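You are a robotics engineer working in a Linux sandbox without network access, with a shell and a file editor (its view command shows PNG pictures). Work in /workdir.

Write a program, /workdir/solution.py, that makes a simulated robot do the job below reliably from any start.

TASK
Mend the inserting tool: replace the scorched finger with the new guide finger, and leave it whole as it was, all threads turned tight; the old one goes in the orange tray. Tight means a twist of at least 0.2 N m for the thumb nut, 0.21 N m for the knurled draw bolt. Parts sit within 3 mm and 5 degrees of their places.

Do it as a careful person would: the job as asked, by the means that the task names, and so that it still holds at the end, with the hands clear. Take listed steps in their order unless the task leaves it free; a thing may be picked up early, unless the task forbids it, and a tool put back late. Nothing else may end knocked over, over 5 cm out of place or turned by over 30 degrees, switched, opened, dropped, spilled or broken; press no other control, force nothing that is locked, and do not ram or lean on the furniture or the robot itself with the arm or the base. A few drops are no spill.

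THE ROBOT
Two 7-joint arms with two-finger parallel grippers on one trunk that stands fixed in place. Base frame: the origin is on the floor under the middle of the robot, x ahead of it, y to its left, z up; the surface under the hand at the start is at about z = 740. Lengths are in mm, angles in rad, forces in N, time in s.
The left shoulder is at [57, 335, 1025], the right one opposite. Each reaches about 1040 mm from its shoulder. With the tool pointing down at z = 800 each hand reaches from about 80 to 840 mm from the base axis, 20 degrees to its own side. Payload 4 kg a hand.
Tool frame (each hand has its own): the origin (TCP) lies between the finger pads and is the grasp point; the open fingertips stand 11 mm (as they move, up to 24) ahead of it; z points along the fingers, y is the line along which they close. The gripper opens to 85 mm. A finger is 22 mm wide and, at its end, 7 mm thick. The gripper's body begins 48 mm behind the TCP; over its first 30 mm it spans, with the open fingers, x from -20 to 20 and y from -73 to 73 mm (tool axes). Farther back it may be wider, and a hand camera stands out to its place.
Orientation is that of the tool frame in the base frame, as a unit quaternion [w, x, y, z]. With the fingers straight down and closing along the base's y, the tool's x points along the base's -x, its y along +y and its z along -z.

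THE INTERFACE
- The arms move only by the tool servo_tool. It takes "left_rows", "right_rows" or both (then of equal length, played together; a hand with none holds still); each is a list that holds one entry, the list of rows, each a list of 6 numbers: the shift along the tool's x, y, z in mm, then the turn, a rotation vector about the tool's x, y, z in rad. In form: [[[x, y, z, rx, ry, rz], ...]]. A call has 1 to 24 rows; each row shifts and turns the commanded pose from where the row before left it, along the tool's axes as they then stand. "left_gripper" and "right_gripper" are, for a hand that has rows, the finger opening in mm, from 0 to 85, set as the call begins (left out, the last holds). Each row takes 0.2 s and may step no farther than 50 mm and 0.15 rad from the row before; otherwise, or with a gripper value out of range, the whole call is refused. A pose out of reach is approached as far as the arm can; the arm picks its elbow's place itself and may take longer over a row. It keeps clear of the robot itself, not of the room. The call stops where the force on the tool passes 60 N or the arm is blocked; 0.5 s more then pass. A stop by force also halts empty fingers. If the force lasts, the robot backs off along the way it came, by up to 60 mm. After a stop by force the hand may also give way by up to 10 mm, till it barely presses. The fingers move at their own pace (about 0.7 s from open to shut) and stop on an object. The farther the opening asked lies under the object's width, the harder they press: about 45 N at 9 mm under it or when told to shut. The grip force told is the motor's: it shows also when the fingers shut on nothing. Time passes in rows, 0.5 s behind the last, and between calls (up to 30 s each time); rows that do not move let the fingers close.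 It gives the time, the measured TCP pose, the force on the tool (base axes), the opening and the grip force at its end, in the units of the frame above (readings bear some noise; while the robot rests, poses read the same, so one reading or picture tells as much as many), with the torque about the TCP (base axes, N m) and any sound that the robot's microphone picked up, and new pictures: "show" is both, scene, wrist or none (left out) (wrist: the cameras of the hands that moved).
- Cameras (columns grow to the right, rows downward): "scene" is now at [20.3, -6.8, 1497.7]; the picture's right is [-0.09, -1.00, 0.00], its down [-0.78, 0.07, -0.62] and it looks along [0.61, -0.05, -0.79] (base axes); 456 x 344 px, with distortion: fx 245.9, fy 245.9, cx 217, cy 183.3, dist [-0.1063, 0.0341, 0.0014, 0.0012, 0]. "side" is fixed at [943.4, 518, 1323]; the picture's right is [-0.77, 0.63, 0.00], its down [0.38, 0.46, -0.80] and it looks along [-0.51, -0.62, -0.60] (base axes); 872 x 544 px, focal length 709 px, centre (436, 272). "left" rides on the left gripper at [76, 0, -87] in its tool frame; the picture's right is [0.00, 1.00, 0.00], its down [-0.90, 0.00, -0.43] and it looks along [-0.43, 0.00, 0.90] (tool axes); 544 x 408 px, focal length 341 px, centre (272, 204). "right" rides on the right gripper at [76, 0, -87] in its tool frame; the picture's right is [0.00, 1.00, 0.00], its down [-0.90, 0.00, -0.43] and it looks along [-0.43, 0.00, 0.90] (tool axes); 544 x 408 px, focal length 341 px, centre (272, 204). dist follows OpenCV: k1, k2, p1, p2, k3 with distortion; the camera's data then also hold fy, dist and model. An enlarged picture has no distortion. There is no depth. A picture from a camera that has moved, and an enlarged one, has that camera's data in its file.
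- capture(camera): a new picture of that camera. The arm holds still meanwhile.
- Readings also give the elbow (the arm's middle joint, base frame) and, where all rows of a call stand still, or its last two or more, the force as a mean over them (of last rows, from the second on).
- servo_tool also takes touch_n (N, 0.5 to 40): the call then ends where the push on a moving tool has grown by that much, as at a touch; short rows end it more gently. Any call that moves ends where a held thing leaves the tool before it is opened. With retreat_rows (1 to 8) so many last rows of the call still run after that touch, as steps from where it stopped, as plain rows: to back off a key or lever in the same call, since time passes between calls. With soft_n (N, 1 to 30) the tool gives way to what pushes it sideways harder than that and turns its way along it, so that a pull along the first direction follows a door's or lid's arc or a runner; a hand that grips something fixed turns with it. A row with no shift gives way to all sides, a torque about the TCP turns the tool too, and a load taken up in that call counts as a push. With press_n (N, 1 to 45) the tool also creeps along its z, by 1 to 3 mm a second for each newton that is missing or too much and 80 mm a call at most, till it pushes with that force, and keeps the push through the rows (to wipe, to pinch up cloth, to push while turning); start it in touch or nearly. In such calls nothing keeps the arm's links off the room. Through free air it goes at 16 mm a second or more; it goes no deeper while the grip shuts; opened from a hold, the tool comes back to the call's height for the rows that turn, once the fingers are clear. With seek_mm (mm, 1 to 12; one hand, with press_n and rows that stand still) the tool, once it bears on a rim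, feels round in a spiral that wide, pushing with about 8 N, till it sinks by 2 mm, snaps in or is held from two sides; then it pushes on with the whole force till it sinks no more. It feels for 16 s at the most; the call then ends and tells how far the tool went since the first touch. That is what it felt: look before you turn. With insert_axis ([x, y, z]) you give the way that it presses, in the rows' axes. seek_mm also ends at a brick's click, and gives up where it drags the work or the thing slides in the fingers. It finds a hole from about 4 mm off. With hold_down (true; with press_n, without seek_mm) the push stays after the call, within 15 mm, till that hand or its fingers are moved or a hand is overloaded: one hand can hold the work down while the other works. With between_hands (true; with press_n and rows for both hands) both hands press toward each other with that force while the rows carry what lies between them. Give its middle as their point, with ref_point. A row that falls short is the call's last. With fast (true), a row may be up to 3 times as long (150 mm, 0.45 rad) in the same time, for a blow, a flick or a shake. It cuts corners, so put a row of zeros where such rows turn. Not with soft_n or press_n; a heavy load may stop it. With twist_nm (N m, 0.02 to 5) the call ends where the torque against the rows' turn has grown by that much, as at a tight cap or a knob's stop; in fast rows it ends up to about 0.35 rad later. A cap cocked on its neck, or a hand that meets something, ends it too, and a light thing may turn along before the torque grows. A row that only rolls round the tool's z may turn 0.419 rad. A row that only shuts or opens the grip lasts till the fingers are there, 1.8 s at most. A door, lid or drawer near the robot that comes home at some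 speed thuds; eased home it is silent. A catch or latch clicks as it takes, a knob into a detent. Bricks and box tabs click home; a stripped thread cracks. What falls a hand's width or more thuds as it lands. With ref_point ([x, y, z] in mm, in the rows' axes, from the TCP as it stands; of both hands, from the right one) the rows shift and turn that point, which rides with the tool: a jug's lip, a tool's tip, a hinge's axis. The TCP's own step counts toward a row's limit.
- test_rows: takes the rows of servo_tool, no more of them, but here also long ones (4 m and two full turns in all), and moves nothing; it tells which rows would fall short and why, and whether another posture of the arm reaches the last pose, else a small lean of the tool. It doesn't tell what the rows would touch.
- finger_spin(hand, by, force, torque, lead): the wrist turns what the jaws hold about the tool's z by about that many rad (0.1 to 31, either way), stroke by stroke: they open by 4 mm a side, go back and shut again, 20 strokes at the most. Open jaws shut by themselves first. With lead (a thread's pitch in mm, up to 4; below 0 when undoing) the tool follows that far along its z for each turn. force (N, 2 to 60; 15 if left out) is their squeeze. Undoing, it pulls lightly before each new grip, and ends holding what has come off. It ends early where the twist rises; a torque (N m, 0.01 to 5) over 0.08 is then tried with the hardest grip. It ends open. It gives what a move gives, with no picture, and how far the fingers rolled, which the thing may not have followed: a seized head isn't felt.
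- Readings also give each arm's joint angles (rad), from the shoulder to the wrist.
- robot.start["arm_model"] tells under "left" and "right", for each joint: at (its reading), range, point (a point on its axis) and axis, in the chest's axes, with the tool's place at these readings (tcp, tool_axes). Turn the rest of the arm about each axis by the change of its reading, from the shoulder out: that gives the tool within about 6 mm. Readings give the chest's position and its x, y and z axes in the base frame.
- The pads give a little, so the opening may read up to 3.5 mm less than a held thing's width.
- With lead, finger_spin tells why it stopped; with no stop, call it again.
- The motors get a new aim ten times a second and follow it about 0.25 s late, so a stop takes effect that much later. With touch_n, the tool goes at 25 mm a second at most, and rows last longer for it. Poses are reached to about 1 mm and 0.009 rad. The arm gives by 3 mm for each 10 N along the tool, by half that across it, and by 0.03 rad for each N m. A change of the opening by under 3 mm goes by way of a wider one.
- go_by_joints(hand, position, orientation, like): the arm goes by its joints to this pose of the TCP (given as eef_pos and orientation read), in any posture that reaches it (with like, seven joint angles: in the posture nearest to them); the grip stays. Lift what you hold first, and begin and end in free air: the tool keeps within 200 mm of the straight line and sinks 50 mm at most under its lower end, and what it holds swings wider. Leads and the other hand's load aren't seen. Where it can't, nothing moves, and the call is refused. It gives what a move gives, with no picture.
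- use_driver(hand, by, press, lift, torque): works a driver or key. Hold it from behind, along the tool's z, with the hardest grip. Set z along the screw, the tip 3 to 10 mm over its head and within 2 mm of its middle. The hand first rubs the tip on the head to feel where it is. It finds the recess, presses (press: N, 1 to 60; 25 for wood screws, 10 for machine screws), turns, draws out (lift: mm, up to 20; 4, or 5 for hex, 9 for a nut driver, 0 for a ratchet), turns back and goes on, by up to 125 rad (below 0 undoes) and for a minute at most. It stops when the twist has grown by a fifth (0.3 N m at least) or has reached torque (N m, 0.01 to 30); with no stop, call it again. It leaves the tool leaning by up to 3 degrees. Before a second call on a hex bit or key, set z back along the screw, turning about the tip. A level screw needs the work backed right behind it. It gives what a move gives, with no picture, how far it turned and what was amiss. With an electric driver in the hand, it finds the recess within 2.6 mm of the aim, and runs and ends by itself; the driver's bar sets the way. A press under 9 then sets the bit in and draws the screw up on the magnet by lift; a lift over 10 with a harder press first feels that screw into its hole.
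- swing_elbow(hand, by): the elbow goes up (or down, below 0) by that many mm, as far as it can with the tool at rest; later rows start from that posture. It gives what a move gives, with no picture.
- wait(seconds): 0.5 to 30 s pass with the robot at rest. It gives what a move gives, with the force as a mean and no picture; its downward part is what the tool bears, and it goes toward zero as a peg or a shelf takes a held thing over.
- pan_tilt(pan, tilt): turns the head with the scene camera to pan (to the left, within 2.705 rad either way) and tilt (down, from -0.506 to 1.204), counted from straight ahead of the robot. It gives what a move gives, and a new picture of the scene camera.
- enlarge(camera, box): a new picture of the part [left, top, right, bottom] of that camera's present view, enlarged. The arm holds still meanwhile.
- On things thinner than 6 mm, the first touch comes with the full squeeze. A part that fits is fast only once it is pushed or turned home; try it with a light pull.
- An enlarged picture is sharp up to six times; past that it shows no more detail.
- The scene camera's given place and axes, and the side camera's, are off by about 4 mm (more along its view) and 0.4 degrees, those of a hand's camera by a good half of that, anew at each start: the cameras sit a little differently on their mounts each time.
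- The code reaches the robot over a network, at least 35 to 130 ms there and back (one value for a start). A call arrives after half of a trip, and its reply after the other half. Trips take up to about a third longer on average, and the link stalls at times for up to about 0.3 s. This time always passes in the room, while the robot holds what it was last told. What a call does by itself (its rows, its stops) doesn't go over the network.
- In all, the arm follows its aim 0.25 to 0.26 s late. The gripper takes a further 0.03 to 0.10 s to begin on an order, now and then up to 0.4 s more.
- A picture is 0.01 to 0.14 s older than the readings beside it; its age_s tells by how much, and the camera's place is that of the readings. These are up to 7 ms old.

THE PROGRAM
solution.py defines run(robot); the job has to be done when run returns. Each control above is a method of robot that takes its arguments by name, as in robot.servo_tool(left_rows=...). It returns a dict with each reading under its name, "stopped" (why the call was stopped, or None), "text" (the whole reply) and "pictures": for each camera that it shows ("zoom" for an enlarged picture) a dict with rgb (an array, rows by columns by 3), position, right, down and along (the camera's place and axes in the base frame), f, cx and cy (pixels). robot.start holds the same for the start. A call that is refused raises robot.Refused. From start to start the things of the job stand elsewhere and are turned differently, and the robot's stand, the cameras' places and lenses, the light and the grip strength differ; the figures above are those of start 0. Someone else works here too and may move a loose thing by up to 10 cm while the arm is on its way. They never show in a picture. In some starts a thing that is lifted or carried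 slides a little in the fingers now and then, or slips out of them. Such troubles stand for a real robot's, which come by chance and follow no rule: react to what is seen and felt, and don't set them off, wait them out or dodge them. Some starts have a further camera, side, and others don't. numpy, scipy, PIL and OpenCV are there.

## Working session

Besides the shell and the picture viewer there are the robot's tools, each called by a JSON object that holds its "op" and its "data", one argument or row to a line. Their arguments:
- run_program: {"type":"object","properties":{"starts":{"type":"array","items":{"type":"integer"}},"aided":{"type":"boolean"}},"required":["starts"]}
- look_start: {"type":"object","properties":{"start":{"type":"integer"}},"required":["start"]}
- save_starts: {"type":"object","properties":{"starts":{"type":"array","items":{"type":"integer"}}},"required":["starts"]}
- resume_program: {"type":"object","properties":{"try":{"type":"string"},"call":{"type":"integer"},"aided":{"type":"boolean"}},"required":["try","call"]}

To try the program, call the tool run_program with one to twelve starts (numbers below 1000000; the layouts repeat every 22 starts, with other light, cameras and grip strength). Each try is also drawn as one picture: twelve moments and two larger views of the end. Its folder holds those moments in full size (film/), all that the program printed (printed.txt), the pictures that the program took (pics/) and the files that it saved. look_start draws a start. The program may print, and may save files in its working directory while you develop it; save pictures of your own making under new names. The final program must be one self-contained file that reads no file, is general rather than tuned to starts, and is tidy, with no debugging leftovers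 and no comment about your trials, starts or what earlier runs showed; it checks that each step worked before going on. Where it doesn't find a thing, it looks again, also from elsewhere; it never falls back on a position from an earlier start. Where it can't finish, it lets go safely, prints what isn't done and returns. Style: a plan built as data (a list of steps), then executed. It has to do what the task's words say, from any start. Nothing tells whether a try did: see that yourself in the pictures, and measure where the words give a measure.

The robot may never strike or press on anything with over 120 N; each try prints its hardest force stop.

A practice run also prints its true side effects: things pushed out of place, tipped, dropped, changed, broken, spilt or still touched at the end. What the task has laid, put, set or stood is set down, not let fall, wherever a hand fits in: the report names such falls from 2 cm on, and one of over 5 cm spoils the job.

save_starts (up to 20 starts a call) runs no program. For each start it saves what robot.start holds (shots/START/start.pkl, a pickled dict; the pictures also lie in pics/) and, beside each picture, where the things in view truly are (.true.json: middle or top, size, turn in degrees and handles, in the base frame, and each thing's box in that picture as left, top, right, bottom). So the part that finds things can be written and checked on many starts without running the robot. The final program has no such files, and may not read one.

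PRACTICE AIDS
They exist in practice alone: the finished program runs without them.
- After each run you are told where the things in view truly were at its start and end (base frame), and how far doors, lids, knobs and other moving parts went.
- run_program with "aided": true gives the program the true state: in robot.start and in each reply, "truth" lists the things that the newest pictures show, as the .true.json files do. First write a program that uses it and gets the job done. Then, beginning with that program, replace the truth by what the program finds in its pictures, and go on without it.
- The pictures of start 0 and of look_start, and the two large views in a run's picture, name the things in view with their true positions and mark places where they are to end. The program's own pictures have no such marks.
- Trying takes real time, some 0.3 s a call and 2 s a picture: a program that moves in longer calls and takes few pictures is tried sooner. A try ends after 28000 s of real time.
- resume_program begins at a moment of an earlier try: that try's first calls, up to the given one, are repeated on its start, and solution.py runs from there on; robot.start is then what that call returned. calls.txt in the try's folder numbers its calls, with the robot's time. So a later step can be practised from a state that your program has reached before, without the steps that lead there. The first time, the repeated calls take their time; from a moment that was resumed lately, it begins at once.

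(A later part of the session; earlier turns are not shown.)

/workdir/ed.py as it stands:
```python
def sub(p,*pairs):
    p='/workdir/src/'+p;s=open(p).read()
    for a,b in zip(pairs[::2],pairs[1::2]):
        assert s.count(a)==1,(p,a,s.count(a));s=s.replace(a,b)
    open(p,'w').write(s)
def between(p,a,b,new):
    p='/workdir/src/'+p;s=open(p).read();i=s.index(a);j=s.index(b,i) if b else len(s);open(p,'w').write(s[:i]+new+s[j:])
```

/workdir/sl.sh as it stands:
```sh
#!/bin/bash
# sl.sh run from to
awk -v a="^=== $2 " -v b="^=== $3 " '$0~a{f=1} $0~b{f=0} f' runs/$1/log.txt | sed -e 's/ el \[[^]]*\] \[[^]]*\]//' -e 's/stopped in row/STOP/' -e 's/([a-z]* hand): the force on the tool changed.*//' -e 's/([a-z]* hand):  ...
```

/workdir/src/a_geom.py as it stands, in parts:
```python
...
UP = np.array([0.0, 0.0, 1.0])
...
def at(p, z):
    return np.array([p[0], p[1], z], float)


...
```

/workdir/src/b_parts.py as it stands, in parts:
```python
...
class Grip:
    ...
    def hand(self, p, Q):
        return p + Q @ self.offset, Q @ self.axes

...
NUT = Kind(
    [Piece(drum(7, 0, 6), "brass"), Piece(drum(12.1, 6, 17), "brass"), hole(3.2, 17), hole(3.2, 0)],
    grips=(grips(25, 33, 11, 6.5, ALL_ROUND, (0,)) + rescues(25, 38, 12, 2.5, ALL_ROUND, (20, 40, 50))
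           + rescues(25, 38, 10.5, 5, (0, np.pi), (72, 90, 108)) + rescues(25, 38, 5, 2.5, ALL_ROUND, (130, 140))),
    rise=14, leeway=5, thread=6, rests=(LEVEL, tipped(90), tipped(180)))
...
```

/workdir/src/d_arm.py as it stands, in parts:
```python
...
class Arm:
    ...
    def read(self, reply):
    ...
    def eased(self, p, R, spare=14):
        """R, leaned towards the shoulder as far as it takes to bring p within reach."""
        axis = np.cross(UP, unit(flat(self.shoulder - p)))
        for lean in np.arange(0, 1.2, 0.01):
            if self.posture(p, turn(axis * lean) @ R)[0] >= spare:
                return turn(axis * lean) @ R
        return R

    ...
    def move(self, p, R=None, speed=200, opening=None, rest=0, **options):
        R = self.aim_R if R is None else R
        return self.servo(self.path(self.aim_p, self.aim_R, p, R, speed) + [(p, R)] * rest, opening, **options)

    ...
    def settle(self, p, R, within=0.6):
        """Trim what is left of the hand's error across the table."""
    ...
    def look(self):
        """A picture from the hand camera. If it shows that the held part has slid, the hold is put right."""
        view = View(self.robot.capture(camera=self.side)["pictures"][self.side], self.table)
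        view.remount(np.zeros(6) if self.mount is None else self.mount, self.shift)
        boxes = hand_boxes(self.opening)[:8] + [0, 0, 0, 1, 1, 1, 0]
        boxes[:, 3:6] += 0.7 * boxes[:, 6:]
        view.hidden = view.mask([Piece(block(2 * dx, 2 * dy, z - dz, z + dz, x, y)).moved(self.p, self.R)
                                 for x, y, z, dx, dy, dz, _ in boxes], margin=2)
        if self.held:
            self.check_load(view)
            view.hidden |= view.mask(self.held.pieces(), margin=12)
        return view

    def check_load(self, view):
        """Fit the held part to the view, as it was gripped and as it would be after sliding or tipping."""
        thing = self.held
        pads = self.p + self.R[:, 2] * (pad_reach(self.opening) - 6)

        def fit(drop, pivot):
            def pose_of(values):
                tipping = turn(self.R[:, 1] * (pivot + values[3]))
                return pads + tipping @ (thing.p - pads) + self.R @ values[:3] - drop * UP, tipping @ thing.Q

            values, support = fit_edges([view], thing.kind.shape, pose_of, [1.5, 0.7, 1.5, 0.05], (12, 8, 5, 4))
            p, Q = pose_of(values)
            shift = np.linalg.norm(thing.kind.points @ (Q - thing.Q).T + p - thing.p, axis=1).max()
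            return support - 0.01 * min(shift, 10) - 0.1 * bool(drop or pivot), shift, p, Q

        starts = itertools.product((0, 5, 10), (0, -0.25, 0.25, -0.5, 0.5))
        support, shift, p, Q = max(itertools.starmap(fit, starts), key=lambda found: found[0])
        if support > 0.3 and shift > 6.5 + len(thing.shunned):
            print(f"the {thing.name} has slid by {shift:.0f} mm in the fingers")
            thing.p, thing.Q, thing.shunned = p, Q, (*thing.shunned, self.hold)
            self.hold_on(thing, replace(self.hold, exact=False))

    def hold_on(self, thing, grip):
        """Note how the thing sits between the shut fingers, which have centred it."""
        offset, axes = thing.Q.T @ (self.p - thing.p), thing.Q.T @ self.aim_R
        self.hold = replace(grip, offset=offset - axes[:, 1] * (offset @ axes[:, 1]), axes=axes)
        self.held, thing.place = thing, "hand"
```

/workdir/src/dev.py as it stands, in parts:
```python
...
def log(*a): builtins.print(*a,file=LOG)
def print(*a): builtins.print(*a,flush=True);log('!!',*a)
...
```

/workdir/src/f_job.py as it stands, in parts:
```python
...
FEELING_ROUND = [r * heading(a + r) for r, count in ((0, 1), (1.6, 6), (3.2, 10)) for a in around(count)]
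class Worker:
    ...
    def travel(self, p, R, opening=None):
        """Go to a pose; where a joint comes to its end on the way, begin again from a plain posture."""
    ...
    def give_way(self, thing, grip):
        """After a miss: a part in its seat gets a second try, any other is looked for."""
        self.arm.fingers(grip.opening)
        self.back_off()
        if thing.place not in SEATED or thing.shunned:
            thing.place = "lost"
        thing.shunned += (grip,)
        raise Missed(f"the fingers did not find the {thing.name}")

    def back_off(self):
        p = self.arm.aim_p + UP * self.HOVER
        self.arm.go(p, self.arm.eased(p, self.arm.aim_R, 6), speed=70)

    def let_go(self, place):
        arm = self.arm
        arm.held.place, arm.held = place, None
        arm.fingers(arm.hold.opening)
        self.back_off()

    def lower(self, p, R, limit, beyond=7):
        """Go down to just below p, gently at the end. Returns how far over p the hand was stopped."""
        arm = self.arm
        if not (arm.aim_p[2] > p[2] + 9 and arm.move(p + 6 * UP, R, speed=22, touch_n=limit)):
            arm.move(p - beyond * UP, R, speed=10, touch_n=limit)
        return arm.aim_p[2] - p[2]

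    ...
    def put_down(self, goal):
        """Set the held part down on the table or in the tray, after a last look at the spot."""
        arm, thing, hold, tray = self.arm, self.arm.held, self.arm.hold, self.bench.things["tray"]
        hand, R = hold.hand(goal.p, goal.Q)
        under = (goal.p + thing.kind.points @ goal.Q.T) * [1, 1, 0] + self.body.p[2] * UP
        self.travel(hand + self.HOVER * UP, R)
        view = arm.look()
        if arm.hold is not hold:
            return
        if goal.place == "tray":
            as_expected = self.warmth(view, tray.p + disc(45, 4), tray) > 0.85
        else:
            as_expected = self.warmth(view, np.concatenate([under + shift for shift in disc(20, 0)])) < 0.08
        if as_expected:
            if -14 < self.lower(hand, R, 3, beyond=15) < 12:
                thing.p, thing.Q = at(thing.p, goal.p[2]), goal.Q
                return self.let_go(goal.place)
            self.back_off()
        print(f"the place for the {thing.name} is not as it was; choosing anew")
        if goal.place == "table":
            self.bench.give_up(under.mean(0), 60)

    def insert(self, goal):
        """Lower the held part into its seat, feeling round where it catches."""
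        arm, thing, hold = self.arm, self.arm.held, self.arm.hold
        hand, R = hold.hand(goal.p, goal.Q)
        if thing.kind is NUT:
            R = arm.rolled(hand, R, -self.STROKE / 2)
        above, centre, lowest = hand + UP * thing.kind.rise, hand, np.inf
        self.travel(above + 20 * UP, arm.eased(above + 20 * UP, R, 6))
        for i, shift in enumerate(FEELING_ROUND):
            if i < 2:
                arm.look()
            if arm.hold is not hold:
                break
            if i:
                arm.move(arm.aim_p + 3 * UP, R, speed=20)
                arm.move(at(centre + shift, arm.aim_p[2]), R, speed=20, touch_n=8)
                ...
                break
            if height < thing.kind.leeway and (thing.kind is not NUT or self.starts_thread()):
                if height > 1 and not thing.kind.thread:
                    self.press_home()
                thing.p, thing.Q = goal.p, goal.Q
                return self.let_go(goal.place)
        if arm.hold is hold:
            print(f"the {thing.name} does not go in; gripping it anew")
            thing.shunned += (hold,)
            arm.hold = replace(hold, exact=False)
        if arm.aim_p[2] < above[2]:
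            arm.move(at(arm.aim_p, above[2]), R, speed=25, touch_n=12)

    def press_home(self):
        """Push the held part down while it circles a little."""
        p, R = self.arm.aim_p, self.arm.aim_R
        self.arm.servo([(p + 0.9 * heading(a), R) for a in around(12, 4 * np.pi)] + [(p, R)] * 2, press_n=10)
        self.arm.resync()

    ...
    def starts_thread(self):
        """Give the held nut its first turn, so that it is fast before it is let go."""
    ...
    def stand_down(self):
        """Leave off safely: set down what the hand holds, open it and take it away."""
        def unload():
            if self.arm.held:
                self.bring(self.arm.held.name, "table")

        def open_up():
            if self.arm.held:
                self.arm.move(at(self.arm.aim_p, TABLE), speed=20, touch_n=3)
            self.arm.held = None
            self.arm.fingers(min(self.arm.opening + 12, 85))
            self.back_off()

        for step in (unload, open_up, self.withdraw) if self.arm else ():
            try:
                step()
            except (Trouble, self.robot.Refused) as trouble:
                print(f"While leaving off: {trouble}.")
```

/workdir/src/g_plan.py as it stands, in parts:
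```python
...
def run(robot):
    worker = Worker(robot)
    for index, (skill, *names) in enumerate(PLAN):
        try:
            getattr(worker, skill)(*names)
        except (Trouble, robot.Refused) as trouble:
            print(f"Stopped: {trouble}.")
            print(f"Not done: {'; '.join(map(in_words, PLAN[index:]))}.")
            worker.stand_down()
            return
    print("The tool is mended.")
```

```bash
cd /workdir && cat > p1.py <<'EOF'
from ed import *
between('d_arm.py','    def check_load(','    def hold_on(','')
sub('d_arm.py','''            self.check_load(view)
''','','''"""A picture from the hand camera. If it shows that the held part has slid, the hold is put right."""''','''"""A picture from the hand camera, with the fingers and what they hold marked as hidden."""''')
sub('f_job.py','''        if arm.hold is not hold:
            return
        if goal.place == "tray":''','''        if goal.place == "tray":''',
'''            if -14 < self.lower(hand, R, 3, beyond=15) < 12:''','''            if -14 < self.lower(hand, R, 3, beyond=15) < (self.HOVER if thing.shunned else 9):''',
'''            self.back_off()
        print(f"the place''','''            thing.shunned += (hold,)
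            self.back_off()
        print(f"the place''')
between('f_job.py','''        self.travel(above + 20 * UP''','''    def press_home''','''        self.travel(above + 12 * UP, arm.eased(above + 12 * UP, R, 6))
        for i, shift in enumerate(FEELING_ROUND):
            if i:
                arm.move(arm.aim_p + 3 * UP, R, speed=20)
                arm.move(at(centre + shift, arm.aim_p[2]), R, speed=20, touch_n=8)
            elif not arm.move(above, R, speed=25, rest=1, touch_n=5):
                arm.settle(above, R)
            height = self.lower(centre + shift, R, 7 if i else 4)
            if height < lowest - 3:
                centre, lowest = at(arm.aim_p, hand[2]), height
            if height < -6:
                break
            if height < thing.kind.leeway and (thing.kind is not NUT or self.starts_thread()):
                if height > 1 and not thing.kind.thread:
                    self.press_home()
                thing.p, thing.Q = goal.p, goal.Q
                return self.let_go(goal.place)
        print(f"the {thing.name} does not go in; gripping it anew")
        thing.shunned += (hold,)
        arm.hold = replace(hold, exact=False)
        arm.move(at(arm.aim_p, above[2] + 12), arm.eased(above + 12 * UP, R, 6), speed=25, touch_n=12)

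''')
sub('f_job.py','''            except (Trouble, self.robot.Refused) as trouble:''','''            except Exception as trouble:''')
sub('g_plan.py','''        except (Trouble, robot.Refused) as trouble:''','''        except Exception as trouble:''')
EOF
python3 p1.py; grep -n "def insert" -A32 src/f_job.py | head -8; grep -n "^> height" -B3 runs/035_start7[2369]/log.txt | grep -E "height" | awk '{print $NF}' | tr '\n' ' '
```

```text
406:    def insert(self, goal):
407-        """Lower the held part into its seat, feeling round where it catches."""
408-        arm, thing, hold = self.arm, self.arm.held, self.arm.hold
409-        hand, R = hold.hand(goal.p, goal.Q)
410-        if thing.kind is NUT:
411-            R = arm.rolled(hand, R, -self.STROKE / 2)
412-        above, centre, lowest = hand + UP * thing.kind.rise, hand, np.inf
413-        self.travel(above + 12 * UP, arm.eased(above + 12 * UP, R, 6))
1.0 -0.3 -0.3 -0.6 -0.3 0.0 2.5 -1.1 7.3 -0.1 -0.4 1.4 -0.0 2.1 -0.3 0.6 -0.3 0.0 0.0 -0.5 -0.1 2.5 -0.5 18.8 -0.1 1.3 1.0 -0.7 2.5 0.1 2.5 -0.8 -0.1 0.2 0.1 0.1 1.3 -0.9 2.3 0.4 1.1 -0.0 1.4 -0.1 6.2 77.2 77.1 77.2 2.0 0.8 -0.3 -0.2 -0.5 0.2 -0.2 1.0 12.5 14.9 -0.5 0.4 0.6 -0.1 -0.3 2.0 0.8 
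```

```bash
cd /workdir && cat > p1.py <<'EOF'
from ed import *
sub('f_job.py','''        arm.move(at(arm.aim_p, above[2] + 12), arm.eased(above + 12 * UP, R, 6), speed=25, touch_n=12)
''','''        arm.move(at(arm.aim_p, max(above[2], arm.aim_p[2])), R, speed=25, touch_n=12)
''')
EOF
python3 p1.py; python3 mk.py; (OMP_NUM_THREADS=1 python3 mock.py 9 | tail -3) & OMP_NUM_THREADS=1 python3 mock.py 21 | tail -3; wait
```

```text
the scorched finger is nowhere to be seen; it was let go in the tray
done 828.8 470 {'draw bolt': 32, 'first nut': 41, 'second nut': 41}
layout 9 OK
the scorched finger is nowhere to be seen; it was let go in the tray
done 824.0 479 {'draw bolt': 32, 'first nut': 41, 'second nut': 41}
layout 21 OK
```

{"op": "run_program", "data": {
  "starts": [80,81,82,83,84,85,86,87,88,89,90,91],
  "aided": true
}}

```text
start 80: the program ran to its end; ended at 1134 s after 535 calls; force stops 0; side effects: none; picture: runs/036_start80/film.png
truly, at the start (base frame, mm): guide finger middle [696.0, 53.0, 797.0], turned -135.0 degrees; guide finger middle [725.0, 81.0, 797.0], turned 45.0 degrees; guide finger middle [605.0, -124.0, 783.0], turned -135.0 degrees; guide finger middle [691.0, 72.0, 797.0], turned 165.0 degrees; clamp ring middle [711.0, 67.0, 784.0], turned -135.0 degrees; bronze stripper middle [711.0, 67.0, 814.0], turned -135.0 degrees; guide cap middle [711.0, 67.0, 839.0], turned -135.0 degrees; thumb nut middle [754.0, 111.0, 798.0], turned -135.0 degrees; thumb nut middle [667.0, 23.0, 799.0], turned -135.0 degrees; knurled draw bolt middle [711.0, 67.0, 818.0], turned -135.0 degrees; scorched finger middle [705.0, 86.0, 797.0], turned 105.0 degrees; orange tray top [435.0, -110.0, 744.0], turned -135.0 degrees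; orange tray middle [435.0, -110.0, 755.0], turned -135.0 degrees
truly, at the end (base frame, mm): guide finger middle [696.0, 53.0, 797.0], turned -135.0 degrees; guide finger middle [716.0, 48.0, 797.0], turned -75.0 degrees; guide finger middle [725.0, 82.0, 797.0], turned 45.0 degrees; guide finger middle [705.0, 87.0, 797.0], turned 105.0 degrees; guide finger middle [691.0, 73.0, 797.0], turned 165.0 degrees; clamp ring middle [711.0, 68.0, 784.0], turned -136.0 degrees; bronze stripper middle [711.0, 67.0, 814.0], turned -135.0 degrees; guide cap middle [711.0, 68.0, 839.0], turned -135.0 degrees; thumb nut middle [754.0, 111.0, 798.0], turned 73.0 degrees; thumb nut middle [667.0, 23.0, 798.0], turned 35.0 degrees; knurled draw bolt middle [711.0, 67.0, 818.0], turned -32.0 degrees; scorched finger middle [431.0, -114.0, 747.0], turned 135.0 degrees; orange tray top [435.0, -110.0, 744.0], turned -135.0 degrees
done 1133.8 535 {'draw bolt': 28, 'first nut': 41, 'second nut': 41}

start 81: the program ran to its end; ended at 1146 s after 590 calls; force stops 0; side effects: none; picture: runs/036_start81/film.png
truly, at the start (base frame, mm): guide finger middle [455.0, 130.0, 797.0], turned -90.0 degrees; guide finger middle [472.0, 140.0, 797.0], turned -30.0 degrees; guide finger middle [472.0, 160.0, 797.0], turned 30.0 degrees; guide finger middle [455.0, 170.0, 797.0], turned 90.0 degrees; guide finger middle [515.0, -60.0, 783.0], turned -90.0 degrees; guide finger middle [438.0, 140.0, 797.0], turned -150.0 degrees; clamp ring middle [455.0, 150.0, 784.0], turned -90.0 degrees; bronze stripper middle [455.0, 150.0, 814.0], turned -90.0 degrees; guide cap middle [455.0, 150.0, 839.0], turned -90.0 degrees; thumb nut middle [455.0, 212.0, 798.0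], turned -90.0 degrees; thumb nut middle [455.0, 88.0, 799.0], turned -90.0 degrees; knurled draw bolt middle [455.0, 150.0, 818.0], turned -90.0 degrees; scorched finger middle [438.0, 160.0, 797.0], turned 150.0 degrees; orange tray top [385.0, -170.0, 744.0], turned -90.0 degrees; orange tray middle [385.0, -170.0, 755.0], turned -90.0 degrees; inserting tool leaflet middle [663.0, 137.0, 873.0], turned -94.0 degrees
truly, at the end (base frame, mm): guide finger middle [455.0, 130.0, 797.0], turned -90.0 degrees; guide finger middle [437.0, 140.0, 797.0], turned -150.0 degrees; clamp ring middle [455.0, 150.0, 784.0], turned -91.0 degrees; bronze stripper middle [455.0, 150.0, 814.0], turned -89.0 degrees; guide cap middle [455.0, 150.0, 839.0], turned -90.0 degrees; thumb nut middle [455.0, 212.0, 798.0], turned 138.0 degrees; thumb nut middle [455.0, 88.0, 798.0], turned 49.0 degrees; knurled draw bolt middle [455.0, 150.0, 818.0], turned 82.0 degrees; scorched finger middle [382.0, -177.0, 747.0], turned -22.0 degrees; orange tray top [385.0, -170.0, 744.0], turned -90.0 degrees; through screw middle [415.0, 707.0, 784.0], turned -90.0 degrees; through screw middle [415.0, 733.0, 784.0], turned -90.0 degrees; cross screwdriver middle [320.0, 840.0, 755.0], turned 86.0 degrees
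the draw bolt did not come free; trying again
done 1145.5 590 {'draw bolt': 28, 'first nut': 41, 'second nut': 41}

start 82: the program ran to its end; ended at 1139 s after 523 calls; force stops 0; side effects: none; picture: runs/036_start82/film.png
truly, at the start (base frame, mm): guide finger middle [696.0, 53.0, 797.0], turned -135.0 degrees; guide finger middle [716.0, 48.0, 797.0], turned -75.0 degrees; guide finger middle [725.0, 81.0, 797.0], turned 45.0 degrees; guide finger middle [605.0, -124.0, 783.0], turned -135.0 degrees; guide finger middle [691.0, 72.0, 797.0], turned 165.0 degrees; clamp ring middle [711.0, 67.0, 784.0], turned -135.0 degrees; bronze stripper middle [711.0, 67.0, 814.0], turned -135.0 degrees; guide cap middle [711.0, 67.0, 839.0], turned -135.0 degrees; thumb nut middle [755.0, 111.0, 798.0], turned -135.0 degrees; thumb nut middle [667.0, 23.0, 799.0], turned -135.0 degrees; knurled draw bolt middle [711.0, 67.0, 818.0], turned -135.0 degrees; scorched finger middle [705.0, 86.0, 797.0], turned 105.0 degrees; orange tray top [435.0, -110.0, 744.0], turned -135.0 degrees; orange tray middle [435.0, -110.0, 755.0], turned -135.0 degrees
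truly, at the end (base frame, mm): guide finger middle [696.0, 53.0, 797.0], turned -135.0 degrees; guide finger middle [716.0, 48.0, 797.0], turned -75.0 degrees; guide finger middle [706.0, 87.0, 797.0], turned 105.0 degrees; guide finger middle [691.0, 72.0, 797.0], turned 165.0 degrees; clamp ring middle [710.0, 68.0, 784.0], turned -135.0 degrees; bronze stripper middle [711.0, 67.0, 814.0], turned -135.0 degrees; guide cap middle [711.0, 68.0, 839.0], turned -135.0 degrees; thumb nut middle [755.0, 111.0, 798.0], turned 127.0 degrees; thumb nut middle [667.0, 23.0, 798.0], turned 0.0 degrees; knurled draw bolt middle [711.0, 67.0, 818.0], turned -32.0 degrees; scorched finger middle [435.0, -109.0, 748.0], turned 67.0 degrees; orange tray top [435.0, -110.0, 744.0], turned -135.0 degrees
done 1138.9 523 {'draw bolt': 28, 'first nut': 41, 'second nut': 41}

start 83: the program ran to its end; ended at 1109 s after 572 calls; force stops 0; side effects: none; picture: runs/036_start83/film.png
truly, at the start (base frame, mm): guide finger middle [455.0, 130.0, 797.0], turned -90.0 degrees; guide finger middle [472.0, 160.0, 797.0], turned 30.0 degrees; guide finger middle [455.0, 170.0, 797.0], turned 90.0 degrees; guide finger middle [515.0, -60.0, 783.0], turned -90.0 degrees; guide finger middle [438.0, 140.0, 797.0], turned -150.0 degrees; clamp ring middle [455.0, 150.0, 784.0], turned -90.0 degrees; bronze stripper middle [455.0, 150.0, 814.0], turned -90.0 degrees; guide cap middle [455.0, 150.0, 839.0], turned -90.0 degrees; thumb nut middle [455.0, 212.0, 798.0], turned -90.0 degrees; thumb nut middle [455.0, 88.0, 799.0], turned -90.0 degrees; knurled draw bolt middle [455.0, 150.0, 818.0], turned -90.0 degrees; scorched finger middle [438.0, 160.0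, 797.0], turned 150.0 degrees; orange tray top [400.0, -23.0, 744.0], turned -168.0 degrees; orange tray middle [400.0, -23.0, 755.0], turned -168.0 degrees; inserting tool leaflet middle [719.0, 210.0, 873.0], turned -103.0 degrees
truly, at the end (base frame, mm): guide finger middle [455.0, 130.0, 797.0], turned -90.0 degrees; guide finger middle [437.0, 161.0, 797.0], turned 150.0 degrees; guide finger middle [437.0, 140.0, 797.0], turned -150.0 degrees; clamp ring middle [454.0, 150.0, 784.0], turned -90.0 degrees; bronze stripper middle [455.0, 150.0, 814.0], turned -90.0 degrees; guide cap middle [455.0, 151.0, 839.0], turned -90.0 degrees; thumb nut middle [455.0, 212.0, 798.0], turned 164.0 degrees; thumb nut middle [455.0, 88.0, 798.0], turned 46.0 degrees; knurled draw bolt middle [455.0, 150.0, 818.0], turned -2.0 degrees; scorched finger middle [398.0, -26.0, 747.0], turned 135.0 degrees; orange tray top [400.0, -23.0, 744.0], turned -168.0 degrees; cross screwdriver middle [320.0, 840.0, 755.0], turned 86.0 degrees
the fingers did not find the second nut; trying again
the second nut slipped out of the hand; trying again
done 1109.4 572 {'draw bolt': 28, 'first nut': 41, 'second nut': 41}

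start 84: the program ran to its end; ended at 1161 s after 532 calls; force stops 0; side effects: none; picture: runs/036_start84/film.png
truly, at the start (base frame, mm): guide finger middle [730.0, 62.0, 797.0], turned -15.0 degrees; guide finger middle [725.0, 81.0, 797.0], turned 45.0 degrees; guide finger middle [605.0, -124.0, 783.0], turned -135.0 degrees; guide finger middle [691.0, 72.0, 797.0], turned 165.0 degrees; clamp ring middle [711.0, 67.0, 784.0], turned -135.0 degrees; bronze stripper middle [711.0, 67.0, 814.0], turned -135.0 degrees; guide cap middle [711.0, 67.0, 839.0], turned -135.0 degrees; thumb nut middle [755.0, 111.0, 798.0], turned -135.0 degrees; thumb nut middle [667.0, 23.0, 799.0], turned -135.0 degrees; knurled draw bolt middle [711.0, 67.0, 818.0], turned -135.0 degrees; scorched finger middle [705.0, 86.0, 797.0], turned 105.0 degrees; orange tray top [435.0, -110.0, 744.0], turned -135.0 degrees; orange tray middle [435.0, -110.0, 755.0], turned -135.0 degrees
truly, at the end (base frame, mm): guide finger middle [697.0, 53.0, 797.0], turned -135.0 degrees; guide finger middle [716.0, 48.0, 797.0], turned -75.0 degrees; guide finger middle [730.0, 62.0, 797.0], turned -15.0 degrees; guide finger middle [725.0, 81.0, 797.0], turned 45.0 degrees; guide finger middle [705.0, 87.0, 797.0], turned 105.0 degrees; guide finger middle [691.0, 72.0, 797.0], turned 165.0 degrees; clamp ring middle [711.0, 68.0, 784.0], turned -135.0 degrees; bronze stripper middle [711.0, 67.0, 814.0], turned -136.0 degrees; guide cap middle [711.0, 68.0, 839.0], turned -135.0 degrees; thumb nut middle [755.0, 111.0, 798.0], turned 126.0 degrees; thumb nut middle [667.0, 23.0, 798.0], turned 7.0 degrees; knurled draw bolt middle [711.0, 67.0, 818.0],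 turned -13.0 degrees; scorched finger middle [432.0, -113.0, 747.0], turned -45.0 degrees; orange tray top [435.0, -110.0, 744.0], turned -135.0 degrees
done 1160.8 532 {'draw bolt': 28, 'first nut': 41, 'second nut': 41}

start 85: the program ran to its end; ended at 1028 s after 500 calls; force stops 0; side effects: none; picture: runs/036_start85/film.png
truly, at the start (base frame, mm): guide finger middle [555.0, 30.0, 797.0], turned -90.0 degrees; guide finger middle [572.0, 60.0, 797.0], turned 30.0 degrees; guide finger middle [555.0, 70.0, 797.0], turned 90.0 degrees; guide finger middle [615.0, -160.0, 783.0], turned -90.0 degrees; guide finger middle [538.0, 40.0, 797.0], turned -150.0 degrees; clamp ring middle [555.0, 50.0, 784.0], turned -90.0 degrees; bronze stripper middle [555.0, 50.0, 814.0], turned -90.0 degrees; guide cap middle [555.0, 50.0, 839.0], turned -90.0 degrees; thumb nut middle [555.0, 112.0, 798.0], turned -90.0 degrees; thumb nut middle [555.0, -12.0, 799.0], turned -90.0 degrees; knurled draw bolt middle [555.0, 50.0, 818.0], turned -90.0 degrees; scorched finger middle [538.0, 60.0, 797.0], turned 150.0 degrees; orange tray top [610.0, -259.0, 746.0], turned 98.0 degrees; orange tray middle [610.0, -260.0, 757.0], turned 98.0 degrees
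truly, at the end (base frame, mm): guide finger middle [555.0, 30.0, 797.0], turned -90.0 degrees; guide finger middle [572.0, 60.0, 797.0], turned 30.0 degrees; guide finger middle [555.0, 71.0, 797.0], turned 90.0 degrees; guide finger middle [537.0, 40.0, 797.0], turned -150.0 degrees; clamp ring middle [554.0, 50.0, 784.0], turned -90.0 degrees; bronze stripper middle [555.0, 51.0, 814.0], turned -89.0 degrees; guide cap middle [555.0, 51.0, 839.0], turned -90.0 degrees; thumb nut middle [555.0, 112.0, 798.0], turned 16.0 degrees; thumb nut middle [555.0, -12.0, 798.0], turned 54.0 degrees; knurled draw bolt middle [555.0, 50.0, 818.0], turned 27.0 degrees; scorched finger middle [611.0, -266.0, 750.0], turned 83.0 degrees; orange tray top [610.0, -259.0, 746.0], turned 98.0 degrees; cross screwdriver middle [420.0, 740.0, 755.0], turned 86.0 degrees
done 1027.6 500 {'draw bolt': 28, 'first nut': 41, 'second nut': 41}

start 86: the program ran to its end; ended at 1165 s after 529 calls; force stops 0; side effects: none; picture: runs/036_start86/film.png
truly, at the start (base frame, mm): guide finger middle [722.0, 110.0, 797.0], turned 30.0 degrees; guide finger middle [705.0, 120.0, 797.0], turned 90.0 degrees; guide finger middle [765.0, -110.0, 783.0], turned -90.0 degrees; guide finger middle [688.0, 90.0, 797.0], turned -150.0 degrees; clamp ring middle [705.0, 100.0, 784.0], turned -90.0 degrees; bronze stripper middle [705.0, 100.0, 814.0], turned -90.0 degrees; guide cap middle [705.0, 100.0, 839.0], turned -90.0 degrees; thumb nut middle [705.0, 162.0, 798.0], turned -90.0 degrees; thumb nut middle [705.0, 38.0, 799.0], turned -90.0 degrees; knurled draw bolt middle [705.0, 100.0, 818.0], turned -90.0 degrees; scorched finger middle [688.0, 110.0, 797.0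], turned 150.0 degrees; orange tray top [770.0, -207.0, 747.0], turned 82.0 degrees
truly, at the end (base frame, mm): guide finger middle [705.0, 80.0, 797.0], turned -90.0 degrees; guide finger middle [722.0, 110.0, 797.0], turned 30.0 degrees; guide finger middle [705.0, 121.0, 797.0], turned 90.0 degrees; guide finger middle [687.0, 90.0, 797.0], turned -150.0 degrees; clamp ring middle [704.0, 100.0, 784.0], turned -90.0 degrees; bronze stripper middle [705.0, 101.0, 814.0], turned -89.0 degrees; guide cap middle [705.0, 101.0, 839.0], turned -90.0 degrees; thumb nut middle [705.0, 162.0, 798.0], turned 112.0 degrees; thumb nut middle [705.0, 38.0, 798.0], turned 62.0 degrees; knurled draw bolt middle [705.0, 100.0, 818.0], turned 26.0 degrees; orange tray top [770.0, -207.0, 747.0], turned 82.0 degrees
done 1164.8 529 {'draw bolt': 28, 'first nut': 41, 'second nut': 41}

start 87: the program ran to its end; ended at 1064 s after 511 calls; force stops 0; side effects: none; picture: runs/036_start87/film.png
truly, at the start (base frame, mm): guide finger middle [630.0, -405.0, 797.0], turned 180.0 degrees; guide finger middle [640.0, -422.0, 797.0], turned -120.0 degrees; guide finger middle [670.0, -405.0, 797.0], turned 0.0 degrees; guide finger middle [440.0, -465.0, 783.0], turned 180.0 degrees; guide finger middle [640.0, -388.0, 797.0], turned 120.0 degrees; clamp ring middle [650.0, -405.0, 784.0], turned 180.0 degrees; bronze stripper middle [650.0, -405.0, 814.0], turned -180.0 degrees; guide cap middle [650.0, -405.0, 839.0], turned 180.0 degrees; thumb nut middle [712.0, -405.0, 798.0], turned 180.0 degrees; thumb nut middle [588.0, -405.0, 799.0], turned -180.0 degrees; knurled draw bolt middle [650.0, -405.0, 818.0], turned 180.0 degrees; scorched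 finger middle [660.0, -388.0, 797.0], turned 60.0 degrees; orange tray top [460.0, -356.0, 744.0], turned -17.0 degrees; inserting tool leaflet middle [710.0, -649.0, 873.0], turned -175.0 degrees; orange tray middle [460.0, -356.0, 755.0], turned -17.0 degrees
truly, at the end (base frame, mm): clamp ring middle [651.0, -405.0, 784.0], turned 180.0 degrees; guide cap middle [651.0, -405.0, 839.0], turned -173.0 degrees; knurled draw bolt middle [650.0, -405.0, 818.0], turned -78.0 degrees; scorched finger middle [458.0, -362.0, 747.0], turned 157.0 degrees; orange tray top [460.0, -356.0, 744.0], turned -17.0 degrees
done 1064.4 511 {'draw bolt': 28, 'first nut': 41, 'second nut': 41}

start 88: the program ran to its end; ended at 1166 s after 573 calls; force stops 0; side effects: none; picture: runs/036_start88/film.png
truly, at the start (base frame, mm): guide finger middle [605.0, 80.0, 797.0], turned -90.0 degrees; guide finger middle [622.0, 90.0, 797.0], turned -30.0 degrees; guide finger middle [605.0, 120.0, 797.0], turned 90.0 degrees; guide finger middle [665.0, -110.0, 783.0], turned -90.0 degrees; guide finger middle [588.0, 90.0, 797.0], turned -150.0 degrees; clamp ring middle [605.0, 100.0, 784.0], turned -90.0 degrees; bronze stripper middle [605.0, 100.0, 814.0], turned -90.0 degrees; guide cap middle [605.0, 100.0, 839.0], turned -90.0 degrees; thumb nut middle [605.0, 162.0, 798.0], turned -90.0 degrees; thumb nut middle [605.0, 38.0, 799.0], turned -90.0 degrees; knurled draw bolt middle [605.0, 100.0, 818.0], turned -90.0 degrees; scorched finger middle [588.0, 110.0, 797.0], turned 150.0 degrees; orange tray top [564.0, -111.0, 744.0], turned -5.0 degrees; orange tray middle [564.0, -111.0, 755.0], turned -5.0 degrees; inserting tool leaflet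 middle [814.0, 69.0, 873.0], turned -83.0 degrees
truly, at the end (base frame, mm): guide finger middle [605.0, 80.0, 797.0], turned -90.0 degrees; guide finger middle [622.0, 90.0, 797.0], turned -30.0 degrees; guide finger middle [587.0, 110.0, 797.0], turned 150.0 degrees; guide finger middle [587.0, 90.0, 797.0], turned -150.0 degrees; clamp ring middle [605.0, 100.0, 784.0], turned -91.0 degrees; bronze stripper middle [605.0, 100.0, 814.0], turned -91.0 degrees; guide cap middle [605.0, 100.0, 839.0], turned -90.0 degrees; thumb nut middle [605.0, 162.0, 798.0], turned 174.0 degrees; thumb nut middle [605.0, 38.0, 798.0], turned 54.0 degrees; knurled draw bolt middle [605.0, 100.0, 818.0], turned 37.0 degrees; scorched finger middle [563.0, -117.0, 747.0], turned 158.0 degrees; orange tray top [564.0, -111.0, 744.0], turned -5.0 degrees
the fingers did not find the clamp ring; trying again
done 1166.0 573 {'draw bolt': 28, 'first nut': 41, 'second nut': 41}

start 89: the program ran to its end; ended at 1032 s after 500 calls; force stops 0; side effects: none; picture: runs/036_start89/film.png
truly, at the start (base frame, mm): guide finger middle [555.0, 30.0, 797.0], turned -90.0 degrees; guide finger middle [572.0, 40.0, 797.0], turned -30.0 degrees; guide finger middle [572.0, 60.0, 797.0], turned 30.0 degrees; guide finger middle [555.0, 70.0, 797.0], turned 90.0 degrees; guide finger middle [615.0, -160.0, 783.0], turned -90.0 degrees; guide finger middle [538.0, 40.0, 797.0], turned -150.0 degrees; clamp ring middle [555.0, 50.0, 784.0], turned -90.0 degrees; bronze stripper middle [555.0, 50.0, 814.0], turned -90.0 degrees; guide cap middle [555.0, 50.0, 839.0], turned -90.0 degrees; thumb nut middle [555.0, 112.0, 798.0], turned -90.0 degrees; thumb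 nut middle [555.0, -12.0, 799.0], turned -90.0 degrees; knurled draw bolt middle [555.0, 50.0, 818.0], turned -90.0 degrees; scorched finger middle [538.0, 60.0, 797.0], turned 150.0 degrees; orange tray top [500.0, -93.0, 744.0], turned -10.0 degrees; orange tray middle [500.0, -93.0, 755.0], turned -10.0 degrees; inserting tool leaflet middle [776.0, 27.0, 873.0], turned -78.0 degrees
truly, at the end (base frame, mm): guide finger middle [555.0, 30.0, 797.0], turned -90.0 degrees; guide finger middle [572.0, 40.0, 797.0], turned -30.0 degrees; guide finger middle [572.0, 60.0, 797.0], turned 30.0 degrees; guide finger middle [555.0, 71.0, 797.0], turned 90.0 degrees; guide finger middle [537.0, 61.0, 797.0], turned 150.0 degrees; guide finger middle [537.0, 40.0, 797.0], turned -150.0 degrees; clamp ring middle [554.0, 50.0, 784.0], turned -90.0 degrees; bronze stripper middle [555.0, 51.0, 814.0], turned -87.0 degrees; guide cap middle [555.0, 51.0, 839.0], turned -90.0 degrees; thumb nut middle [555.0, 112.0, 798.0], turned 174.0 degrees; thumb nut middle [555.0, -12.0, 798.0], turned 51.0 degrees; knurled draw bolt middle [555.0, 50.0, 818.0], turned 3.0 degrees; scorched finger middle [496.0, -98.0, 747.0], turned 134.0 degrees; orange tray top [500.0, -93.0, 744.0], turned -10.0 degrees; cross screwdriver middle [420.0, 740.0, 755.0], turned 86.0 degrees
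done 1031.5 500 {'draw bolt': 28, 'first nut': 41, 'second nut': 41}

start 90: the program ran to its end; ended at 1023 s after 526 calls; force stops 0; side effects: none; picture: runs/036_start90/film.png
truly, at the start (base frame, mm): guide finger middle [455.0, 630.0, 797.0], turned -90.0 degrees; guide finger middle [472.0, 640.0, 797.0], turned -30.0 degrees; guide finger middle [515.0, 440.0, 783.0], turned -90.0 degrees; guide finger middle [438.0, 640.0, 797.0], turned -150.0 degrees; clamp ring middle [455.0, 650.0, 784.0], turned -90.0 degrees; bronze stripper middle [455.0, 650.0, 814.0], turned -90.0 degrees; guide cap middle [455.0, 650.0, 839.0], turned -90.0 degrees; thumb nut middle [455.0, 712.0, 798.0], turned -90.0 degrees; thumb nut middle [455.0, 588.0, 799.0], turned -90.0 degrees; knurled draw bolt middle [455.0, 650.0, 818.0], turned -90.0 degrees; scorched finger middle [438.0, 660.0, 797.0], turned 150.0 degrees; orange tray top [385.0, 330.0, 744.0], turned -90.0 degrees; inserting tool leaflet middle [722.0, 699.0, 873.0], turned -96.0 degrees; orange tray middle [385.0, 330.0, 755.0], turned -90.0 degrees
truly, at the end (base frame, mm): guide finger middle [455.0, 630.0, 797.0], turned -90.0 degrees; guide finger middle [472.0, 640.0, 797.0], turned -30.0 degrees; guide finger middle [437.0, 660.0, 797.0], turned 150.0 degrees; guide finger middle [437.0, 640.0, 797.0], turned -150.0 degrees; clamp ring middle [454.0, 650.0, 784.0], turned -90.0 degrees; bronze stripper middle [455.0, 650.0, 814.0], turned -89.0 degrees; guide cap middle [455.0, 651.0, 839.0], turned -90.0 degrees; thumb nut middle [455.0, 712.0, 798.0], turned 158.0 degrees; thumb nut middle [455.0, 588.0, 798.0], turned 52.0 degrees; knurled draw bolt middle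 [455.0, 650.0, 818.0], turned 19.0 degrees; scorched finger middle [384.0, 329.0, 748.0], turned 67.0 degrees; orange tray top [385.0, 330.0, 744.0], turned -90.0 degrees; orange tray middle [385.0, 330.0, 755.0], turned -90.0 degrees
done 1022.7 526 {'draw bolt': 28, 'first nut': 41, 'second nut': 41}

start 91: the program ran to its end; ended at 1089 s after 575 calls; force stops 0; side effects: none; picture: runs/036_start91/film.png
truly, at the start (base frame, mm): guide finger middle [455.0, 630.0, 797.0], turned -90.0 degrees; guide finger middle [472.0, 640.0, 797.0], turned -30.0 degrees; guide finger middle [515.0, 440.0, 783.0], turned -90.0 degrees; guide finger middle [438.0, 640.0, 797.0], turned -150.0 degrees; clamp ring middle [455.0, 650.0, 784.0], turned -90.0 degrees; bronze stripper middle [455.0, 650.0, 814.0], turned -90.0 degrees; guide cap middle [455.0, 650.0, 839.0], turned -90.0 degrees; thumb nut middle [455.0, 712.0, 798.0], turned -90.0 degrees; thumb nut middle [455.0, 588.0, 799.0], turned -90.0 degrees; knurled draw bolt middle [455.0, 650.0, 818.0], turned -90.0 degrees; scorched finger middle [438.0, 660.0, 797.0], turned 150.0 degrees; orange tray top [385.0, 330.0, 744.0], turned -90.0 degrees; orange tray middle [385.0, 330.0, 755.0], turned -90.0 degrees; inserting tool leaflet middle [656.0, 640.0, 873.0], turned -89.0 degrees
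truly, at the end (base frame, mm): guide finger middle [455.0, 630.0, 797.0], turned -90.0 degrees; guide finger middle [472.0, 640.0, 797.0], turned -30.0 degrees; guide finger middle [437.0, 660.0, 797.0], turned 150.0 degrees; guide finger middle [437.0, 640.0, 797.0], turned -150.0 degrees; clamp ring middle [455.0, 651.0, 784.0], turned -90.0 degrees; bronze stripper middle [455.0, 650.0, 814.0], turned -92.0 degrees; guide cap middle [455.0, 651.0, 839.0], turned -90.0 degrees; thumb nut middle [455.0, 712.0, 798.0], turned 174.0 degrees; thumb nut middle [455.0, 588.0, 798.0], turned -104.0 degrees; knurled draw bolt middle [455.0, 650.0, 818.0], turned -3.0 degrees; scorched finger middle [384.0, 335.0, 748.0], turned -68.0 degrees; orange tray top [385.0, 330.0, 744.0], turned -90.0 degrees; orange tray middle [385.0, 330.0, 755.0], turned -90.0 degrees
done 1089.3 575 {'draw bolt': 28, 'first nut': 41, 'second nut': 41}
```

View /workdir/runs/036_start87/film.png

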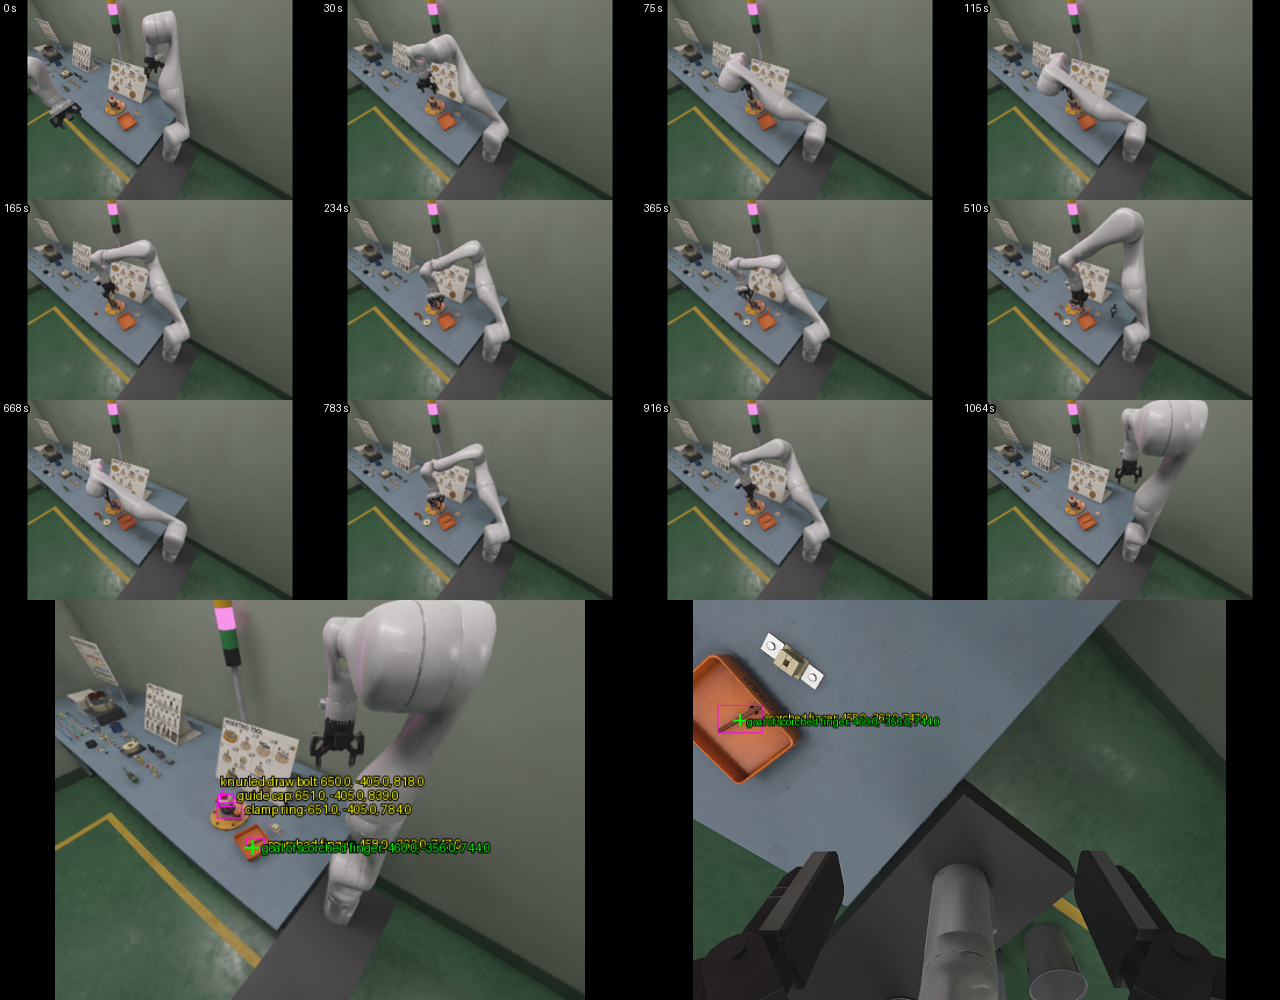

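```bash
cd /workdir && cat > steps.py <<'EOF'
import re,sys,glob,numpy as np
rows={}
for f in sorted(sum([glob.glob(f'runs/{a}_*/log.txt') for a in sys.argv[1:]],[])):
    t=open(f).read();c=[int(x) for x in re.findall(r'^=== .* call (\d+)',t,re.M)]
    rows[f[5:-8]]=np.diff(c)
n=max(map(len,rows.values()));med=np.median([r for r in rows.values() if len(r)==n],0);print('median',med.astype(int))
for k,r in rows.items():print(k,{i:int(v) for i,v in enumerate(r) if v>med[i]+9})
EOF
python3 steps.py 036; ./sl.sh 036_start81 2 4 170 | sed -n 26,62p | sed -e 's/lean \[[^]]*\]//'
```

```text
median [15  4 34 14 13 14 46  7 48  7 14  5 16  6 18 17 18 48 18 60  8 17 17 15
 39  4]
036_start80 {}
036_start81 {3: 38, 14: 36}
036_start82 {}
036_start83 {16: 53}
036_start84 {}
036_start85 {}
036_start86 {}
036_start87 {}
036_start88 {15: 32}
036_start89 {}
036_start90 {}
036_start91 {23: 34}
  #44 [101.6] l rows=1 gripp=0.0: [454.4 150.1 879.8]  y-180 F [-0.1  0.8  0.4] T 0.01 op 28.0 43 j7 1.8
  #45 [105.7] l rows=13: [454.9 150.3 880.6]  y84 F [ 0.3  4.4 -0.1] T 0.01 op 28.0 43 j7 -1.0
  #46 [107.1] l rows=3 touch=6: [454.9 150.3 880.6]  y85 F [-0.4  3.4  0.4] T 0.01 op 28.0 43 j7 -1.0 STOP 3 
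  #47 [108.5] l rows=1 gripp=42.0: [454.9 150.2 880.6]  y85 F [-0.4  0.4 -0.3] T -0.02 op 42.4 0 j7 -1.0
  #48 [112.9] l rows=14: [453.3 148.5 877.6]  y-180 F [ 0.6 -0.4  0.5] T 0.0 op 42.4 0 j7 1.9
  #49 [113.9] l rows=2: [454.7 149.7 877.9]  y-179 F [ 0.7 -0.5  0.1] T -0.01 op 42.4 0 j7 1.9
  #50 [115.1] l rows=1 gripp=0.0: [453.7 150.2 877.5]  y-179 F [-1.6  1.1  0.7] T -0.01 op 27.5 43 j7 1.9
  #51 [119.3] l rows=13: [455.3 150.3 879.1]  y85 F [ 0.3  1.2 -0.5] T 0.07 op 27.5 43 j7 -1.0
  #52 [120.4] l rows=3 touch=6: [454.5 150.3 884.5]  y84 F [ 0.6  0.4 -0.3] T 0.02 op 27.5 43 j7 -1.0
  #53 [121.6] l rows=3 touch=3: [455.4 151.  879.9]  y84 F [-0.6 -1.3 -0.7] T -0.03 op 27.5 43 j7 -1.0
  #54 [122.6] l rows=1 gripp=42.0: [455.4 151.  879.9]  y84 F [-0.2 -0.3 -0.4] T -0.03 op 41.9 0 j7 -1.0
  #55 [123.8] l rows=3: [453.3 151.8 914.4]  y84 F [-0.3 -0.1 -0.5] T -0.01 op 41.9 0 j7 -1.0
=== 3 bring ['draw bolt', 'table'] call 55 t=123.8
> choose draw bolt tool->table left exact True gripyaw 330 tilt 55 off [ 12.8  -7.4 100.3] to [295.8 -41.4 741.7] yaw -73 tilt 82 posture [202.2   1.3  -0.8] [223.3   0.9
> choose draw bolt tool->table left exact True gripyaw 330 tilt 55 off [ 12.8  -7.4 100.3] to [295.8 -41.4 741.7] yaw -73 tilt 82 posture [202.2   1.3  -0.8] [223.3   0.9
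  #56 capture side None
> take draw bolt tool TRUE-belief [0.9 0.2 0.3] at [455.0, 150.0, 822.0] yaw 52.0 (belief 90) tilt 0 (belief 0)
  #57 [127.2] l rows=9 gripp=42.0: [462.2 161.1 908.5]  y60 F [ 1.1 -0.3  0.1] T 0.0 op 41.9 0 j7 -0.3
  #58 [128.1] l rows=2: [461.  162.3 909.4]  y60 F [-0.2 -0.3 -0.1] T -0.02 op 41.9 0 j7 -0.4
  #59 [130.3] l rows=8 touch=5: [461.4 162.4 872.5]  y60 F [ 0.5  0.  -0.4] T 0.01 op 41.9 0 j7 -0.3
  #60 [131.5] l rows=1 gripp=0.0: [462.1 162.1 872.5]  y60 F [ 0.8 -1.4 -0.1] T 0.03 op 27.6 43 j7 -0.3
  #61 [132.5] l rows=18 touch=8: [462.1 162.1 872.5]  y60 F [ 0.5 -0.2 -0.4] T -0.03 op 27.6 43 j7 -0.3 STOP 2 
  #62 [133.7] l rows=18 touch=14: [462.1 162.1 872.4]  y60 F [-0.1 -1.2 -0.1] T -0.02 op 27.6 43 j7 -0.3 STOP 3 
> lower TRUE-belief [0.3 0.4 0.4] at [455.0, 150.0, 822.0] yaw 51.0 (belief 90) tilt 0 (belief 0)
  #63 [134.8] l rows=3 touch=3: [462.1 162.1 872.4]  y60 F [ 2.4 -2.5 -0.4] T 0.0 op 27.6 42 j7 -0.3 STOP 3 
> height -1.5
  #64 [136.1] l rows=1 gripp=42.0: [462.1 162.1 872.4]  y60 F [ 0.2 -0.4  0.2] T 0.0 op 42.6 0 j7 -0.3
  #65 [137.3] l rows=3: [461.7 162.3 908.5]  y60 F [-0.6  0.5 -0.2] T -0.02 op 42.6 0 j7 -0.4
> released draw bolt TRUE-belief [0.3 0.5 0.4] at [455.0, 150.0, 822.0] yaw 51.0 (belief 90) tilt 0 (belief 0)
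  #66 [138.3] l rows=1: [461.6 163.  924.1]  y60 F [ 0.2  0.3 -0.4] T -0.01 op 42.6 0 j7 -0.4
  #67 [143.7] l rows=24 gripp=42.0: [456.  152.9 922.4]  y-119 F [-0.5 -0.4  0.9] T -0.02 op 42.6 0 j7 2.0
  #68 [146.2] l rows=10 gripp=42.0: [453.6 150.1 912.6]  y-179 F [0.6 0.2 0.3] T 0.0 op 42.6 0 j7 2.7
  #69 [148.2] l rows=7 touch=5: [453.7 149.3 879.2]  y-179 F [-0.8 -0.5  0. ] T -0.01 op 42.6 0 j7 2.7
  #70 [149.4] l rows=1 gripp=0.0: [453.7 149.8 879.2]  y-179 F [-0.   1.2  0.6] T 0.0 op 27.4 43 j7 2.7
  #71 [154.0] l rows=13: [454.7 149.  878.1]  y84 F [ 2.8 -1.2  0.2] T -0.41 op 27.4 43 j7 -1.0
  #72 [155.0] l rows=1 gripp=42.0: [453.1 150.1 878.3]  y85 F [ 0.7 -0.5 -0.5] T 0.0 op 41.8 0 j7 -1.0
  #73 [159.3] l rows=14: [454.4 149.3 878.5]  y-179 F [-0.5 -0.4  0.3] T 0.0 op 41.8 0 j7 1.8
```

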